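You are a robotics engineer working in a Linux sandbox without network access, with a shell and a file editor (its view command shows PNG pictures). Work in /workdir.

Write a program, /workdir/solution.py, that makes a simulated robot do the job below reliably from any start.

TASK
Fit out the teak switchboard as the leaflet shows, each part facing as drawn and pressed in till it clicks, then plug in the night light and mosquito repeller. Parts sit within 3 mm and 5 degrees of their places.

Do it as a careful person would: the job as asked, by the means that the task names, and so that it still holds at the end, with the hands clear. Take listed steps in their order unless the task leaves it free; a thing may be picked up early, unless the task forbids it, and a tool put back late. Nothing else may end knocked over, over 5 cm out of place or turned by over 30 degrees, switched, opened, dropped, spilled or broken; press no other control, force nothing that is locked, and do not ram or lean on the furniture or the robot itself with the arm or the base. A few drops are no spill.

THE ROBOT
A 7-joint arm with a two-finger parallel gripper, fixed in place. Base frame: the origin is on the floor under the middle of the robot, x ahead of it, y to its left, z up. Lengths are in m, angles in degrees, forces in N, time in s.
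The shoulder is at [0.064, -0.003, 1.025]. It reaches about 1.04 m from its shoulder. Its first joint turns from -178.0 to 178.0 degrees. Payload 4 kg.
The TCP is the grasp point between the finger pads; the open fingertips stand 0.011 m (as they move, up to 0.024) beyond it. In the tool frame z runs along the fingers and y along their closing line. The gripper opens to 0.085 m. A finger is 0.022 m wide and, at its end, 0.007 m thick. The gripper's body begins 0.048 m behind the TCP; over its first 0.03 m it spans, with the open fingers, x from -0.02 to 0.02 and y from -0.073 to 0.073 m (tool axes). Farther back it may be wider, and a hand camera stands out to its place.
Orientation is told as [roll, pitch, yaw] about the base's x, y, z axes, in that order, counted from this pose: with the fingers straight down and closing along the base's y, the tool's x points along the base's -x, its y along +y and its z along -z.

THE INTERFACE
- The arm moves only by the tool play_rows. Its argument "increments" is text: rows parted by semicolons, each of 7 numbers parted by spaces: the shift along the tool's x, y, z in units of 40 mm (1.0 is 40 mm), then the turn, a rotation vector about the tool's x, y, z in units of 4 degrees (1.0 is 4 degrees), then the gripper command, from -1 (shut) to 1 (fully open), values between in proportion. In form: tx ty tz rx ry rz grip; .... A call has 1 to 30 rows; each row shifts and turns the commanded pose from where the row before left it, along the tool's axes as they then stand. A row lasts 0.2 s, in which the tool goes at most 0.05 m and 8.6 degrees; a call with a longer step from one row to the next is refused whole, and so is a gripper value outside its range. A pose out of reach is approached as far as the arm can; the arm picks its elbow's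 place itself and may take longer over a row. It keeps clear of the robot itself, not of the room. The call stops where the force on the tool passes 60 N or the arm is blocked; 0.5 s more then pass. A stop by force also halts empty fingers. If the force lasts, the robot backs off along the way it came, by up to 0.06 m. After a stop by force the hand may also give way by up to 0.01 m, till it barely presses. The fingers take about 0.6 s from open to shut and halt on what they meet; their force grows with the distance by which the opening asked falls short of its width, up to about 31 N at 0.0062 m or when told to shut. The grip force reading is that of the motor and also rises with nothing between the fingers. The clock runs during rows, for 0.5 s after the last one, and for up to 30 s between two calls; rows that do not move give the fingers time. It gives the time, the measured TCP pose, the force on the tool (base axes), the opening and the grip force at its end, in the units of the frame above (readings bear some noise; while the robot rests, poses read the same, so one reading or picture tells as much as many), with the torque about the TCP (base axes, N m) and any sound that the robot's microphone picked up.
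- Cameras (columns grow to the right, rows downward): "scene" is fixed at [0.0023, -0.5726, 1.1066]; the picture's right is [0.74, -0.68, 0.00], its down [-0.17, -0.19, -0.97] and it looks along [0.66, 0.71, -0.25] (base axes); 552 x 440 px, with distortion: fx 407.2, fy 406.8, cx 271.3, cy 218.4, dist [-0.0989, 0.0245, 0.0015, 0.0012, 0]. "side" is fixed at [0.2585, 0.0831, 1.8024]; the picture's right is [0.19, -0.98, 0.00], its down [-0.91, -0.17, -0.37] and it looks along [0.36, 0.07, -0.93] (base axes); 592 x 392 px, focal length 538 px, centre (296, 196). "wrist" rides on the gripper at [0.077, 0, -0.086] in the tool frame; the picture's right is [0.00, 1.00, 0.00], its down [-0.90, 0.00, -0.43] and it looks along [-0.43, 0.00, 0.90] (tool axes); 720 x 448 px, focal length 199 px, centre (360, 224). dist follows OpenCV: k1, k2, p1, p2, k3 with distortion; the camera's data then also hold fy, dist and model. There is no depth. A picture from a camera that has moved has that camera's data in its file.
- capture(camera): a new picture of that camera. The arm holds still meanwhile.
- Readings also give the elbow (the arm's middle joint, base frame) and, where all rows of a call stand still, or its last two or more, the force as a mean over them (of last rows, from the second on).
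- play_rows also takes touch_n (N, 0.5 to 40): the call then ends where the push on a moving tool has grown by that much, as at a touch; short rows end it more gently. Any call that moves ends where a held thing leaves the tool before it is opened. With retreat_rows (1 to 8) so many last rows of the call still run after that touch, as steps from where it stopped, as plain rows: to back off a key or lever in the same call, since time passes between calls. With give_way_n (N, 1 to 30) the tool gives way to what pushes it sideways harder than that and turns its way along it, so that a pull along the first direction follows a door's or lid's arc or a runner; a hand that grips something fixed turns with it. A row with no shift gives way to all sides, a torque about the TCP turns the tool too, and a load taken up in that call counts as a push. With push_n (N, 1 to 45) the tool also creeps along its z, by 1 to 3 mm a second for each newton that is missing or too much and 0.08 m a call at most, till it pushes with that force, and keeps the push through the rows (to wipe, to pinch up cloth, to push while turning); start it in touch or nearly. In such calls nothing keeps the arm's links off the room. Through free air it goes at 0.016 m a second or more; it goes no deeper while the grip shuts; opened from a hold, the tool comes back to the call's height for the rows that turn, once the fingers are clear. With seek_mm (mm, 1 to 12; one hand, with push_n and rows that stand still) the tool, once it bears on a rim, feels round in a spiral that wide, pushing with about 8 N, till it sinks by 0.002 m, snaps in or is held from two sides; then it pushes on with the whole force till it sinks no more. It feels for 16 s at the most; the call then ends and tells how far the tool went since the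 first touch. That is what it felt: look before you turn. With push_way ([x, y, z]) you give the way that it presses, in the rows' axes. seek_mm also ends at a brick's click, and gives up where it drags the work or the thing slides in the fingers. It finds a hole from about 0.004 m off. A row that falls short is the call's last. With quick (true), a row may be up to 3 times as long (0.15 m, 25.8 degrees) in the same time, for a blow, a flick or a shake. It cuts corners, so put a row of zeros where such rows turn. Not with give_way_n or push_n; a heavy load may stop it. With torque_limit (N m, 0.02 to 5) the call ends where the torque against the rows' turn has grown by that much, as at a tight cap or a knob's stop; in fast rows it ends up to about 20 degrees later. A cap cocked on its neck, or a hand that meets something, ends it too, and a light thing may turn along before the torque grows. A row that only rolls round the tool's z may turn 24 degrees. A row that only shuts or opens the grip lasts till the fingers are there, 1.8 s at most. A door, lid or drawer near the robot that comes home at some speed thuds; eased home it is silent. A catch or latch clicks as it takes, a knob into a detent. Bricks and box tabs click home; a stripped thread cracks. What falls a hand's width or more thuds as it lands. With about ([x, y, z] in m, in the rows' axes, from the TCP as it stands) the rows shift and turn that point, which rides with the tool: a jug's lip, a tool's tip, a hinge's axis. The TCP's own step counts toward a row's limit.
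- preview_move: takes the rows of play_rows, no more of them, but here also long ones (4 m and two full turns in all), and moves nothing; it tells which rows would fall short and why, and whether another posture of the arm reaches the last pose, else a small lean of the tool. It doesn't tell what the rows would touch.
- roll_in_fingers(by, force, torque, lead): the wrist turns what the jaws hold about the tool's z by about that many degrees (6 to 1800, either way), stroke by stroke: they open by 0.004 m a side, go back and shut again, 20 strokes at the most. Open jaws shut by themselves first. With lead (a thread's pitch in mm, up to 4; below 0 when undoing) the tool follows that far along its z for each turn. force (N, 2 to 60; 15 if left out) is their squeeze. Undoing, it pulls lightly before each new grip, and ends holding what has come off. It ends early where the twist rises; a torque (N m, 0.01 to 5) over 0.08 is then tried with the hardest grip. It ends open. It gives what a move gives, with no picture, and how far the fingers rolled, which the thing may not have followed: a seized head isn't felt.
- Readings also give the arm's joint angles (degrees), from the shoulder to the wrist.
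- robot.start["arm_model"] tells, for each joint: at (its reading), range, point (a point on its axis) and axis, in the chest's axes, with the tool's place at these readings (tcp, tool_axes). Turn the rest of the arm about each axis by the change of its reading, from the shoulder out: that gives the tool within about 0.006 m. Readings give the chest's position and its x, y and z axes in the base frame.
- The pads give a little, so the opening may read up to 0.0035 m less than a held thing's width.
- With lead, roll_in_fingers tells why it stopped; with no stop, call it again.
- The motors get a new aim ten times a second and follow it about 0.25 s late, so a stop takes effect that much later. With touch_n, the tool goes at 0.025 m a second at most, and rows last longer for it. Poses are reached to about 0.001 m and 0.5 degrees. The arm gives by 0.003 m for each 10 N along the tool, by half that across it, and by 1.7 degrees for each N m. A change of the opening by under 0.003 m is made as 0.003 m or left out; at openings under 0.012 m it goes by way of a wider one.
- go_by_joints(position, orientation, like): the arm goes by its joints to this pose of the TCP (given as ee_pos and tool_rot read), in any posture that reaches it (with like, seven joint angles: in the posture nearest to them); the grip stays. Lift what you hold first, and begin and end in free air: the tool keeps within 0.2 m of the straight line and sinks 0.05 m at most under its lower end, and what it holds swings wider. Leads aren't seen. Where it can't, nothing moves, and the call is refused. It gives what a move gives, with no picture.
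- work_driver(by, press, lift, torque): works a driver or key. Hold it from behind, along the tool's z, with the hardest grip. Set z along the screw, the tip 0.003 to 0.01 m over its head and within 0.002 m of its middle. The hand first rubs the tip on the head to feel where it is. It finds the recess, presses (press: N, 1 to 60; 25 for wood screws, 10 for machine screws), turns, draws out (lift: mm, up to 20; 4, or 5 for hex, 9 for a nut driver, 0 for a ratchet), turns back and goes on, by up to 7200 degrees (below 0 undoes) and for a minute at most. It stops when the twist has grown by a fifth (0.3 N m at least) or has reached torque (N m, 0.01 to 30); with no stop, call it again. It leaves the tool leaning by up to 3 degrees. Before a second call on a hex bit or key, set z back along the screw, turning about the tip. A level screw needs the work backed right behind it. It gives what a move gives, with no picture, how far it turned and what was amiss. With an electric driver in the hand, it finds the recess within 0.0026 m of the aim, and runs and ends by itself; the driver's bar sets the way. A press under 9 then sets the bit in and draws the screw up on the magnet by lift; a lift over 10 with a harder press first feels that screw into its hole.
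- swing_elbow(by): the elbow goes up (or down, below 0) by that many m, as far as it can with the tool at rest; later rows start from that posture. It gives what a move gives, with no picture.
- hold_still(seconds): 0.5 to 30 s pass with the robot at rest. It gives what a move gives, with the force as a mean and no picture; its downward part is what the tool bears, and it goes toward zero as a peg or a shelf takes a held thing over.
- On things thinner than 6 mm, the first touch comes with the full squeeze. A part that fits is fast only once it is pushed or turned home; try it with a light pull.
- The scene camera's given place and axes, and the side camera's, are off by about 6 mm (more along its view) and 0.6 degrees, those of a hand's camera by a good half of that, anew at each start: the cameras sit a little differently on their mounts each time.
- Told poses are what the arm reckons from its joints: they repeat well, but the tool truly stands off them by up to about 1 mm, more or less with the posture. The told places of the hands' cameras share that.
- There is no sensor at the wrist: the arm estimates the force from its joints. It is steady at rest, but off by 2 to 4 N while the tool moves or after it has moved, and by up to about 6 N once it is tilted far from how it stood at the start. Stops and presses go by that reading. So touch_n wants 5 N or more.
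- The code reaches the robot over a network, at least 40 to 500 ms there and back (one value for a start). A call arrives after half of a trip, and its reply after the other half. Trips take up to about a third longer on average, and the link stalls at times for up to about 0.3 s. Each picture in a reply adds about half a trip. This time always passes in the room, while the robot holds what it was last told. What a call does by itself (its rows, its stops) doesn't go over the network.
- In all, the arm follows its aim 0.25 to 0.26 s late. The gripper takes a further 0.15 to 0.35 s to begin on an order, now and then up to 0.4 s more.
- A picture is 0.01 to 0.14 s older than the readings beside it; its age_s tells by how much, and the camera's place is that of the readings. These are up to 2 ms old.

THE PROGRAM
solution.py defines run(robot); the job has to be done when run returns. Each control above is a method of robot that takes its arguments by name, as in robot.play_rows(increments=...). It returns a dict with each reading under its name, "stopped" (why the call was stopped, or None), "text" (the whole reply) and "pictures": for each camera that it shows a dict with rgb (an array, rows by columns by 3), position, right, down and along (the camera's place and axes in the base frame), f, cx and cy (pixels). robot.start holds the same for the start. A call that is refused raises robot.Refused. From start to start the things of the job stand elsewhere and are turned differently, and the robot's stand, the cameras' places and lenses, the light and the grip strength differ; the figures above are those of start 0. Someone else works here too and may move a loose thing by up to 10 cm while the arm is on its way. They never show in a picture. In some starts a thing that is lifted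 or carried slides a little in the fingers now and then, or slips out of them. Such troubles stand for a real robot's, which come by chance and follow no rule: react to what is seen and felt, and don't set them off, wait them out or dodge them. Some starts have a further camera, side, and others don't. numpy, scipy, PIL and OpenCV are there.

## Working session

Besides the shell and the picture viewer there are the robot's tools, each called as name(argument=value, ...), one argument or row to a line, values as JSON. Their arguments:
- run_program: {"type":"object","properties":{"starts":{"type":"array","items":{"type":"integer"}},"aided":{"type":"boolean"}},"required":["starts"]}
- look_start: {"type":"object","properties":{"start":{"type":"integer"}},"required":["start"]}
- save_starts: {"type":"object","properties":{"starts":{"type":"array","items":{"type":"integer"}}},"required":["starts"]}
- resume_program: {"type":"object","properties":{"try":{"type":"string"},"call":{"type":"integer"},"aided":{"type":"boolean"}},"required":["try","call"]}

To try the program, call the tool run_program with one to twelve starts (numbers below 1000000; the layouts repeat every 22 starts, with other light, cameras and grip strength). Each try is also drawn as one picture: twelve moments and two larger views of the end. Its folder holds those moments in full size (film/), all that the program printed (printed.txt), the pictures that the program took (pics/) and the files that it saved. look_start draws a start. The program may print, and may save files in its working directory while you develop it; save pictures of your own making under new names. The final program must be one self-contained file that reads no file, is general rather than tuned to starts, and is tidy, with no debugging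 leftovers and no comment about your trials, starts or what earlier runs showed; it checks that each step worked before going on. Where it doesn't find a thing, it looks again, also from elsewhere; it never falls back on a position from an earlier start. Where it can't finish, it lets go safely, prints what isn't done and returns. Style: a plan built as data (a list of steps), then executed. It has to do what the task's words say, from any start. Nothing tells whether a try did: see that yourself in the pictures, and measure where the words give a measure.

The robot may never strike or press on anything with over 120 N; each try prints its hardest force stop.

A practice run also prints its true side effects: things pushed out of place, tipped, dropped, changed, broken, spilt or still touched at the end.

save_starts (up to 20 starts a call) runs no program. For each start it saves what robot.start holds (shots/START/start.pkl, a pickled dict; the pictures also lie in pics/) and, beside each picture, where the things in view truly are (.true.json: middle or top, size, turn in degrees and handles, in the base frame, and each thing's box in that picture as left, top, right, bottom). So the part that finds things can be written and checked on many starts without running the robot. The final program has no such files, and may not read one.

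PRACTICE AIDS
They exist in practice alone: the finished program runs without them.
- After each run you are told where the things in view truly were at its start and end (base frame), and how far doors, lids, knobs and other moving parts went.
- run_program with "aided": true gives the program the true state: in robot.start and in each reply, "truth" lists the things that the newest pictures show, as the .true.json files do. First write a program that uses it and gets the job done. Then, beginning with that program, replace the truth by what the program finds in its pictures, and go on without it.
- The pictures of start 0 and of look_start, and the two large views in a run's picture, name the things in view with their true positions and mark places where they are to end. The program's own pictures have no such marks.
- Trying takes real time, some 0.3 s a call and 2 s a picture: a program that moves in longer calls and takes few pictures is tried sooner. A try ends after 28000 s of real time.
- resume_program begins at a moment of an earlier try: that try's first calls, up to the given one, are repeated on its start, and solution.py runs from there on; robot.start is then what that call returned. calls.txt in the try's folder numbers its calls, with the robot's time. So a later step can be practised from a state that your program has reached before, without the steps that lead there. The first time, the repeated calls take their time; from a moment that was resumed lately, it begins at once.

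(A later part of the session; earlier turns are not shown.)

```bash
cd /workdir; cat src/20_vision.py
```

```text
# ---------------------------------------------------------------- pictures

class Camera:
    """What is known of the hand camera: its error on the mount, and how it shows colours."""

    def __init__(self):
        self.mount, self.doubt, self.table = np.eye(4), 6, colour_table(1.05 * MAT_COLOUR, 0.05)

    def balance(self, views, things):
        mat = np.vstack([view.rgb[::8, ::8][view.render(things, stride=8)[0] == MAT] for view in views])
        self.table = colour_table(np.median(mat, axis=0))


class View:
    """A picture of the hand camera, with the pose it was taken from."""

    def __init__(self, camera, picture, tool, opening):
        self.rgb = picture["rgb"].astype(np.float32)
        self.focal, self.centre = picture["f"], np.array([picture["cx"], picture["cy"]]) - 0.5
        self.size, self.code = np.array(self.rgb.shape[1::-1]), colour_code(self.rgb)
        u, _, vt = np.linalg.svd(np.c_[picture["right"], picture["down"], picture["along"]])
        self.told, self.tool, self.opening = pose(picture["position"], u @ vt), tool, opening
        self.correct(camera)

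    def correct(self, camera):
        self.pose, self.table = self.told @ camera.mount, camera.table
        self.hand = Thing("hand", hand_model(self.opening, camera.doubt), self.tool)

    @property
    def eye(self):
        return self.pose[:3, 3]

    def project(self, points):
        local = (points - self.eye) @ self.pose[:3, :3]
        return local[..., :2] / np.maximum(local[..., 2:], 1e-3) * self.focal + self.centre

    def depth(self, point):
        return (point - self.eye) @ self.pose[:3, 2]

    def inside(self, pixels, border=0):
        return np.all((pixels >= border) & (pixels < self.size - 1 - border), axis=-1)

    def trace(self, things, pixels):
        """What each pixel should show: its colour, its nearness (1 / depth), the thing and the solid."""
        rays = np.c_[(pixels - self.centre) / self.focal, np.ones(len(pixels))] @ self.pose[:3, :3].T
        ways = unit(rays)
        colour, nearness = np.full(len(rays), OTHER), np.zeros(len(rays))
        owner, piece = np.full(len(rays), -1), np.full(len(rays), -1)
        for number, thing in enumerate([*things, self.hand]):
            to = thing.middle - self.eye
            chosen = np.flatnonzero((ways @ to) ** 2 >= to @ to - thing.model.radius ** 2)
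            if len(chosen):
                back = inverse(thing.pose)
                index, near = cast(thing.model.solids, apply(back, self.eye), rays[chosen] @ back[:3, :3].T)
                first = near > nearness[chosen]
                chosen, index = chosen[first], index[first]
                colour[chosen] = np.array([COLOURS.index(s.colour) for s in thing.model.solids])[index]
                nearness[chosen], owner[chosen], piece[chosen] = near[first], number, index
        return colour, nearness, owner, piece

    def render(self, things, low=(0, 0), high=None, stride=1):
        high = self.size if high is None else high
        u, v = np.meshgrid(np.arange(low[0], high[0], stride), np.arange(low[1], high[1], stride))
        return [layer.reshape(u.shape) for layer in self.trace(things, np.c_[u.ravel(), v.ravel()].astype(float))]

    def evidence(self, colour, expected, code):
        """How much better a colour explains these pixels than what is expected there."""
        usual = np.maximum(self.table[expected, code], self.table[MAT, code] - 1.5)
        return np.clip(self.table[colour, code] - usual, -4, 4) * (expected != HAND)


class Window:
    """The evidence for the colours of a model in the part of a picture around a point."""

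    def __init__(self, view, model, point, others, reach=0.015):
        self.view, self.model = view, model
        corners = view.project(point + (model.radius + reach) * 1.1 * DIRECTIONS[::6])
        self.low = np.clip(corners.min(0), 0, view.size - 2).astype(int)
        self.high = np.clip(corners.max(0), self.low + 2, view.size).astype(int)
        expected, self.nearness = view.render(others, self.low, self.high)[:2]
        code = view.code[self.low[1]:self.high[1], self.low[0]:self.high[0]]
        self.open = (expected != HAND) & (self.nearness * (view.depth(point) - 0.6 * model.radius) < 1)
        self.maps = np.array([view.evidence(c, expected, code) * self.open for c in model.colours])
        self.scale = view.focal / max(view.depth(point), 0.03)

    def blurred(self, blur):
        maps = [cv2.GaussianBlur(m, (0, 0), max(0.5, blur * self.scale)) for m in self.maps.astype(np.float32)]
        return np.pad(maps, ((0, 0), (1, 1), (1, 1)))

    def rough(self, maps, rotations, origins, count, shifts=np.zeros((1, 3))):
        """Evidence (times m^2) for many poses at once, each at several shifts, from a few surface points."""
        points, colours, areas = self.model.silhouettes
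        middles = origins + rotations @ self.model.middle
        seen_from = (np.einsum("nij,ni->nj", rotations, self.view.eye - middles) @ DIRECTIONS.T).argmax(1)
        pixels = self.view.project(points[seen_from, :count] @ rotations.transpose(0, 2, 1) + origins[:, None])
        pixels = (pixels - self.low + 1.5).astype(np.float32)
        layer = colours[seen_from, :count] * maps[0].size
        height, width = maps.shape[1:]
        scores = []
        for du, dv in self.view.project(middles.mean(0) + shifts) - self.view.project(middles.mean(0)):
            u = np.clip(pixels[..., 0] + np.float32(du), 0, width - 1).astype(np.int32)
            v = np.clip(pixels[..., 1] + np.float32(dv), 0, height - 1).astype(np.int32)
            scores.append(maps.take(layer + v * width + u).mean(1))
        return np.array(scores).T * areas[seen_from, None]

    def exact(self, thing):
        """Sums over the pixels that the thing would cover (in m^2): of evidence, of area, and of how much better
        its small details (marks, pins) explain theirs than its main colour would."""
        colour, nearness, owner, _ = self.view.render([thing], self.low, self.high)
        v, u = np.nonzero((owner == 0) & self.open & (nearness > 0.99 * self.nearness))
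        slant = self.view.depth(thing.middle) / np.linalg.norm(thing.middle - self.view.eye)
        gained = self.maps[np.searchsorted(self.model.colours, colour[v, u]), v, u]
        plain = self.maps[self.model.colours.index(COLOURS.index(self.model.solids[0].colour)), v, u]
        detail = np.isin(colour[v, u], self.model.details)
        return np.array([gained.sum(), len(u), (gained - np.maximum(plain, 0))[detail].sum()]) * slant / self.scale ** 2


# ---------------------------------------------------------------- fitting outlines

def outline(thing, view, others):
    """Points on the thing's visible outlines: in its own frame, as pixels, their outward normals, their colours."""
    parts = []
    for number, solid in enumerate(thing.model.solids):
        world = apply(thing.pose, solid.points)
        depth, pixels = view.depth(world), view.project(world)
        if depth.min() < 0.005:
            continue
        a = cv2.convexHull(pixels.astype(np.float32), returnPoints=False)[:, 0]
        b = np.roll(a, -1)
        side = pixels[b] - pixels[a]
        length = np.linalg.norm(side, axis=1) + 1e-9
        ends = np.cumsum(length)
        step = max(2.0, ends[-1] / 400)
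        along = np.arange(step / 2, ends[-1], step)
        k = np.searchsorted(ends, along)
        share = 1 - (ends[k] - along) / length[k]
        true_share = share * depth[a[k]] / (share * depth[a[k]] + (1 - share) * depth[b[k]])
        local = solid.points[a[k]] + true_share[:, None] * (solid.points[b[k]] - solid.points[a[k]])
        parts.append(np.c_[local, pixels[a[k]] + share[:, None] * side[k], side[k, ::-1] * [1, -1] / length[k, None],
                           np.full(len(k), number)])
    rows = np.vstack(parts) if parts else np.zeros((0, 8))
    rows = rows[view.inside(rows[:, 3:5], 8)]
    pixels, normals = rows[:, 3:5], rows[:, 5:7]
    colour, nearness, owner, piece = (layer.reshape(2, -1) for layer in view.trace(
        [thing, *others], np.vstack([pixels - 1.2 * normals, pixels + 1.5 * normals])))
    good = (owner[0] == 0) & (piece[0] == rows[:, 7]) & (colour[0] != colour[1]) & (colour[1] != HAND)
    return rows[good, :3], pixels[good], normals[good], colour[0, good]


def find_edges(thing, view, others, reach):
    """Look across each outline for the true edge: the points (own frame), the edge's pixels and the normals."""
    points, pixels, normals, colours = outline(thing, view, others)
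    if not len(points):
        return points, pixels, normals
    offsets = np.arange(-reach - 2, reach + 2.01, 0.5)
    line = (pixels[:, None] + offsets[:, None] * normals[:, None]).astype(np.float32)
    beside = (0.7 * normals[:, None, ::-1] * [1, -1]).astype(np.float32)
    profile = sum(cv2.remap(view.rgb, line + k * beside, None, cv2.INTER_CUBIC) for k in (-1, 0, 1)) / 3
    nearest = np.clip(np.rint(line).astype(int), 0, view.size - 1)
    likely = view.table[colours[:, None], view.code[nearest[..., 1], nearest[..., 0]]]
    step = np.linalg.norm(profile[:, 5:-1] - profile[:, 1:-5], axis=2)
    middle, offsets = step[:, 1:-1], offsets[4:-4]
    peak = (middle >= step[:, :-2]) & (middle >= step[:, 2:]) & (middle > 12)
    fitting = np.clip(likely[:, :-8] - likely[:, 8:], -1.5, 2.5)
    merit = np.where(peak, 0.5 * np.log(middle + 1) + 0.5 * fitting - 0.7 * (offsets / reach) ** 2, -np.inf)
    rows, k = np.flatnonzero(peak.any(1)), merit.argmax(1)[peak.any(1)]
    before, best, after = step[rows, k], step[rows, k + 1], step[rows, k + 2]
    found = offsets[k] + 0.25 * (before - after) / np.minimum(before - 2 * best + after, -1e-6)
    return points[rows], pixels[rows] + found[:, None] * normals[rows], normals[rows]


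def edge_errors(view, at, edges):
    """Pixels between outline and edges, and how they grow with a twist of the thing and of the camera."""
    points, pixels, normals = edges
    relative = inverse(view.pose) @ at
    seen = apply(relative, points)
    flat = seen[:, :2] / seen[:, 2:]
    errors = ((flat * view.focal + view.centre - pixels) * normals).sum(1)
    slope = np.c_[normals, -(normals * flat).sum(1)] * view.focal / seen[:, 2:]
    own = slope @ relative[:3, :3]
    return errors, np.c_[own, np.cross(points, own)], -np.c_[slope, np.cross(seen, slope)]


def edge_weights(errors, reach):
    """Stray edges count little, and since neighbours err alike a picture counts as some forty edge points."""
    return 1 / (1 + (errors / (0.25 * reach)) ** 2) / (0.15 * reach) ** 2 * min(1.0, 40 / max(len(errors), 1))


def spread(millimetres, degrees):
    return np.r_[np.multiply(millimetres, MM) * np.ones(3), np.radians(degrees) * np.ones(3)]


def fit(thing, views, others, sigma=spread(10, 20), frame=None, prior=None, reaches=(4, 3, 2, 2)):
    """Move a thing's outlines onto the edges in the views. It is held to a prior pose by sigma, in a frame's axes."""
    at = thing.pose
    prior = at if prior is None else prior
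    axes = np.eye(3) if frame is None else frame[:3, :3].T @ prior[:3, :3]
    hold = np.kron(np.eye(2), axes) / sigma[:, None]
    for reach in reaches:
        found = [find_edges(thing.at(at), view, others, reach) for view in views]
        for _ in range(4):
            A, b = hold.T @ hold, -hold.T @ hold @ to_twist(inverse(prior) @ at)
            for view, edges in zip(views, found):
                errors, J, _ = edge_errors(view, at, edges)
                weighted = J.T * edge_weights(errors, reach)
                A, b = A + weighted @ J, b - weighted @ errors
            at = at @ from_twist(np.linalg.solve(A, b))
    return thing.at(at)


def outline_share(thing, views, others, fewest=20):
    """The share of a thing's visible outlines that lie on edges."""
    close = total = 0
    for view in views:
        total += len(outline(thing, view, others)[0])
        close += np.sum(abs(edge_errors(view, thing.pose, find_edges(thing, view, others, 2))[0]) < 1.0)
    return close / max(total, fewest)


def calibrate(case, views, others, height=None):
    """Fit the level case and the camera's error on its mount together; the case's height may be known by touch."""
    at, mount, free = case.pose, np.eye(4), [0, 1, 2, 5]
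    hold = np.diag(np.r_[0, 0, 0 if height is None else (0.05 * MM) ** -2, 0, spread(4, 0.5) ** -2])
    for reach in (12, 8, 5, 3, 2, 2):
        found = [find_edges(case.at(at), view, others, reach) for view in views]
        for _ in range(5):
            A, b = hold.copy(), -hold @ np.r_[0, 0, at[2, 3] - (height or 0), 0, to_twist(mount)]
            for view, edges in zip(views, found):
                errors, own, camera = edge_errors(view, at, edges)
                J = np.c_[own[:, free], camera]
                weighted = J.T * edge_weights(errors, reach) * 4 * min(1, len(errors) / 400)
                A, b = A + weighted @ J, b - weighted @ errors
            step = np.linalg.solve(A + 1e-3 * np.eye(10), b)
            at, mount = at @ from_twist(np.r_[step[:3], 0, 0, step[3]]), mount @ from_twist(step[4:])
            for view in views:
                view.pose = view.told @ mount
    return case.at(at), mount


# ---------------------------------------------------------------- finding things

Sighting = namedtuple("Sighting", "thing evidence match details")
ANY_TURN = np.array([Rotation.align_vectors([d], [Z])[0].as_matrix() @ turn(Z, a)
                     for d in sphere_points(110) for a in range(0, 360, 20)])


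def best_views(views, point, count):
    """The views that show a point best: near, from above, not behind the hand."""
    def merit(view):
        pixel = view.project(point)
        if not view.inside(pixel, 15) or view.trace([], pixel[None])[0][0] == HAND:
            return 0
        to = view.eye - point
        return to[2] / (to @ to)
    return [view for worth, view in sorted(((merit(v), v) for v in views), key=lambda p: -p[0])[:count] if worth > 0]


def judge(thing, windows):
    evidence, area, details = sum(window.exact(thing) for window in windows)
    return Sighting(thing, (evidence + 2 * details) / len(windows), evidence / max(area, 2e-4), details / len(windows))


def climb(windows, at, shift, angle, rounds=9):
    """Improve a pose by trying many small changes of it, less and less bold. Returns the pose and its evidence."""
    rng, middle = np.random.default_rng(1), windows[0].model.middle
    maps = [window.blurred(1.2 * MM) for window in windows]
    rotation, centre = at[:3, :3], apply(at, middle)
    for k in range(rounds):
        twists = rng.normal(size=(140, 6)) * spread(shift / MM, angle) * 0.76 ** k
        twists[0] = 0
        rotations = Rotation.from_rotvec(twists[:, 3:]).as_matrix() @ rotation
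        origins = centre + twists[:, :3] - rotations @ middle
        scores = sum(w.rough(m, rotations, origins, 160)[:, 0] for w, m in zip(windows, maps))
        best = twists[np.argsort(-scores)[:7]].mean(0)
        rotation, centre = Rotation.from_rotvec(best[3:]).as_matrix() @ rotation, centre + best[:3]
    return pose(centre - rotation @ middle, rotation), scores.max() / len(windows)


def face(thing, views, others, windows):
    """Fit a thing in each of the turns that look alike. Returns the best, and its lead in evidence over the next."""
    fitted = fit(thing, views, others)
    turned = [fit(fitted.at(fitted.pose @ T), views, others, reaches=(3, 2)) for T in thing.model.alike[1:]]
    ranked = sorted((judge(t, windows) for t in [fitted, *turned]), key=lambda s: -s.evidence)
    return ranked[0], ranked[0].evidence - ranked[1].evidence if turned else np.inf


class Hunch:
    """The guess that a spot of a part's main colour is that part; cheaply scored in every turn, pursued if good."""

    def __init__(self, name, point, views, others):
        self.name, self.point, self.others, self.views = name, point, others, best_views(views, point, 4)
        self.model, self.score = MODELS[name], 0
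        if self.views:
            self.windows = [Window(view, self.model, point, others, 0.025) for view in self.views]
            shifts = np.array(list(itertools.product((-6, 0, 6), (-6, 0, 6), (-12, -4, 4)))) * MM
            origins = point - ANY_TURN @ self.model.solids[0].middle
            scores = np.mean([w.rough(w.blurred(2.5 * MM), ANY_TURN, origins, 32, shifts) for w in self.windows[:3]], 0)
            self.scores, self.origins, self.score = scores.max(1), origins + shifts[scores.argmax(1)], scores.max()

    def pursue(self):
        scores, starts = self.scores.copy(), []
        while len(starts) < 6 and scores.max() > 0.7 * self.score:
            k = scores.argmax()
            starts.append(climb(self.windows, pose(self.origins[k], ANY_TURN[k]), 4 * MM, 12))
            for T in self.model.same + self.model.alike:
                scores[np.einsum("nij,ij->n", ANY_TURN, ANY_TURN[k] @ T[:3, :3]) > 1 + 2 * np.cos(0.7)] = -np.inf
        starts.sort(key=lambda start: -start[1])
        fitted = [judge(fit(Thing(self.name, self.model, at), self.views, self.others), self.windows)
                  for at, score in starts[:3] if score >= starts[0][1] - 0.15 * abs(starts[0][1])]
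        return face(max(fitted, key=lambda s: s.evidence).thing, self.views, self.others, self.windows)[0]


def spots(counts, views, known, bench):
    """For each colour so many points over the table where the views agree on it and nothing known explains it."""
    x, y = np.meshgrid(np.arange(-0.54, 0.68, 4 * MM), np.arange(-0.28, 0.2, 4 * MM))
    grid = apply(bench, np.stack([np.stack([x, y, np.full_like(x, z * MM)], -1) for z in (-40, -28, -14, 4, 24)]))
    totals, weights = {colour: np.zeros(grid.shape[:3]) for colour in counts}, np.full(grid.shape[:3], 0.2)
    for view in views:
        expected, nearness = view.render(known, stride=3)[:2]
        pixels, down = view.project(grid), unit(view.eye - grid)[..., 2]
        u, v = np.moveaxis(np.clip(pixels / 3 + 0.5, 0, view.size // 3 - 1).astype(int), -1, 0)
        weight = down.clip(0) ** 3 * view.inside(pixels)
        weight *= (expected[v, u] != HAND) & (nearness[v, u] * (view.depth(grid) - 0.02) < 1)
        weights += weight
        for colour, total in totals.items():
            total += weight * view.evidence(COLOURS.index(colour), expected, view.code[::3, ::3])[v, u]
    found = {colour: [] for colour in counts}
    for colour, total in totals.items():
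        layers = np.array([cv2.GaussianBlur(layer, (0, 0), 1.3) for layer in np.maximum(total / weights, -1)])
        strength = layers.max(0)
        while len(found[colour]) < counts[colour] and strength.max() > 0.2:
            row, column = np.unravel_index(strength.argmax(), strength.shape)
            found[colour].append(grid[layers[:, row, column].argmax(), row, column])
            strength[np.hypot(x - x[row, column], y - y[row, column]) < 0.03] = -np.inf
    return found


def overlap(a, b):
    """Whether two things would stand in each other."""
    def pierces(first, second):
        middles = apply(inverse(second.pose) @ first.pose, [s.middle for s in first.model.solids if not s.mark])
        return any(np.all(abs(middles - s.middle) < s.half + MM, axis=1).any() for s in second.model.solids)
    return pierces(a, b) or pierces(b, a)


def convincing(sighting, views, others):
    """A part is taken as seen if both its colours and its outlines are there."""
    return sighting.match > 0.8 and sighting.match * outline_share(sighting.thing, views, others) > 0.9


def find_parts(names, views, known, bench):
    """Look for small parts of these names (one for each mention) among the known things; returns those found."""
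    wanted, found = list(names), []
    while wanted:
        colours, others, count = [MODELS[name].solids[0].colour for name in wanted], known + found, len(found)
        pale = colours.count("white") + colours.count("yellow")
        places = spots({c: 3 + (pale if c == "white" else 0) for c in colours}, views, others, bench)
        hunches = [Hunch(name, point, views, others) for name in sorted(set(wanted))
                   for point in places[MODELS[name].solids[0].colour]]
        sightings = []
        for hunch in sorted((h for h in hunches if h.score > 3e-4), key=lambda h: -h.score):
            rivals = [h.score for h in hunches if np.linalg.norm(h.point - hunch.point) < 0.02]
            peers = sorted((s.evidence for s in sightings if s.thing.name == hunch.name), reverse=True)
            ample = len(peers) > wanted.count(hunch.name) and peers[wanted.count(hunch.name)] > 2 * hunch.score
            if hunch.score > 0.7 * max(rivals) and not ample:
                sighting = hunch.pursue()
                if convincing(sighting, hunch.views, others):
                    sightings.append(sighting)
        sightings.sort(key=lambda s: -s.evidence)
        for rank, (thing, *_) in enumerate(sightings):
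            if thing.name in wanted and not any(overlap(thing, s.thing) for s in sightings[:rank]):
                wanted.remove(thing.name)
                found.append(thing)
        if len(found) == count:
            break
    return found


def tints(rgb):
    """Lightness, redness and blueness, on scales that a change of light only shifts."""
    red, green, blue = np.moveaxis(np.log(np.asarray(rgb, np.float32) + 30), -1, 0)
    return np.stack([green, 4 * (red - green), 2 * (blue - green)], axis=-1)


def from_above(views, points):
    """The colours at points of a level plane, blended from the views."""
    total, weights = 0, 0
    for view in views:
        free = (view.render([], stride=4)[0] != HAND).astype(np.float32)
        pixels, down = view.project(points).astype(np.float32), unit(view.eye - points)[..., 2]
        weight = cv2.remap(free, pixels / 4, None, cv2.INTER_NEAREST) * down.clip(0) ** 8
        total = total + cv2.remap(cv2.blur(view.rgb, (2, 2)), pixels, None, cv2.INTER_LINEAR) * weight[..., None]
        weights = weights + weight[..., None]
    return (total + 1e-5 * MAT_COLOUR) / (weights + 1e-5)


def sweep(model, views, heights, cell):
    """For each height of its top, the level pose at which a long thing seen from above is most like the pictures."""
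    half = np.ceil((model.high[:2] + 0.02) / cell).astype(int)
    x, y = np.meshgrid(*[np.arange(-3 * n - 1, 3 * n + 2) * cell / 3 for n in half])
    index = cast(model.solids, 10 * Z, np.c_[x.ravel(), y.ravel(), np.full(x.size, -10.0)])[0].reshape(x.shape)
    shades = np.array([np.median(SHADES[solid.colour], axis=0) for solid in model.solids] + [MAT_COLOUR])
    plan = cv2.resize(tints(shades)[index], tuple(2 * half + 1), interpolation=cv2.INTER_AREA)
    n, centre, found = int(0.55 / cell), np.mean([view.eye[:2] for view in views], axis=0), []
    x, y = np.meshgrid(*[np.arange(-n, n + 1) * cell] * 2)
    grain = np.random.default_rng(0).normal(0, 0.05, (*x.shape, 3)).astype(np.float32)
    for height in heights:
        picture, best = tints(from_above(views, np.stack([x + centre[0], y + centre[1], 0 * x + height], -1))), []
        for heading in np.arange(0, 180, np.degrees(1.4 * cell / model.radius)):
            turned = cv2.warpAffine(picture, cv2.getRotationMatrix2D((n, n), heading, 1), x.shape,
                                    borderValue=tints(MAT_COLOUR).tolist())
            _, score, _, corner = cv2.minMaxLoc(cv2.matchTemplate(turned + grain, plan, cv2.TM_CCOEFF_NORMED))
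            best.append((score, heading, *(corner + half - n) * cell))
        _, heading, along, across = max(best)
        found.append(pose([*centre, height], turn(Z, heading)) @ pose([along, across, -model.solids[0].points[:, 2].max()]))
    return found


def find_long(thing, views, known, candidates, sigma):
    """The case or the frame at the best of some rough poses, either way round; None if its outlines aren't there."""
    tries = [fit(thing.at(at @ pose(rotation=turn(Z, way))), views, known, sigma, reaches=(8, 6, 4, 3, 2, 2))
             for at in candidates for way in range(0, 360, 180 * len(thing.model.same))]
    shares = [outline_share(found, views, known, 200) for found in tries]
    return tries[np.argmax(shares)] if max(shares) > 0.7 else None


def right_end_up(cap, views):
    """The round cap with its bore at the end that shows one, and spun so that its y axis is level."""
    rings = np.array([[r * np.cos(a), r * np.sin(a), 0] for r in (1, 3, 4.5, 7, 8.5, 10) for a in np.arange(12) / 1.9])
    vote = 0
    for view, (end, sign) in itertools.product(views, ((cap.model.low[2], -1), (cap.model.high[2], 1))):
        points = apply(cap.pose, rings * MM + end * Z)
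        facing, pixels = sign * unit(view.eye - points[0]) @ cap.pose[:3, 2], view.project(points)
        if facing > 0.4 and view.inside(pixels).all():
            light = np.log(cv2.remap(view.rgb, pixels[None].astype(np.float32), None, cv2.INTER_LINEAR)[0].sum(1) + 30)
            vote += sign * facing * (light[:36].std() - light[36:].std() - 0.06)
    axis = cap.pose[:3, 2] * (-1 if vote > 0 else 1)
    level = unit(np.cross(axis, Z if abs(axis[2]) < 0.9 else cap.middle * [1, 1, 0]))
    rotation = np.c_[np.cross(level, axis), level, axis]
    return cap.at(pose(cap.middle - rotation @ cap.model.middle, rotation))
```

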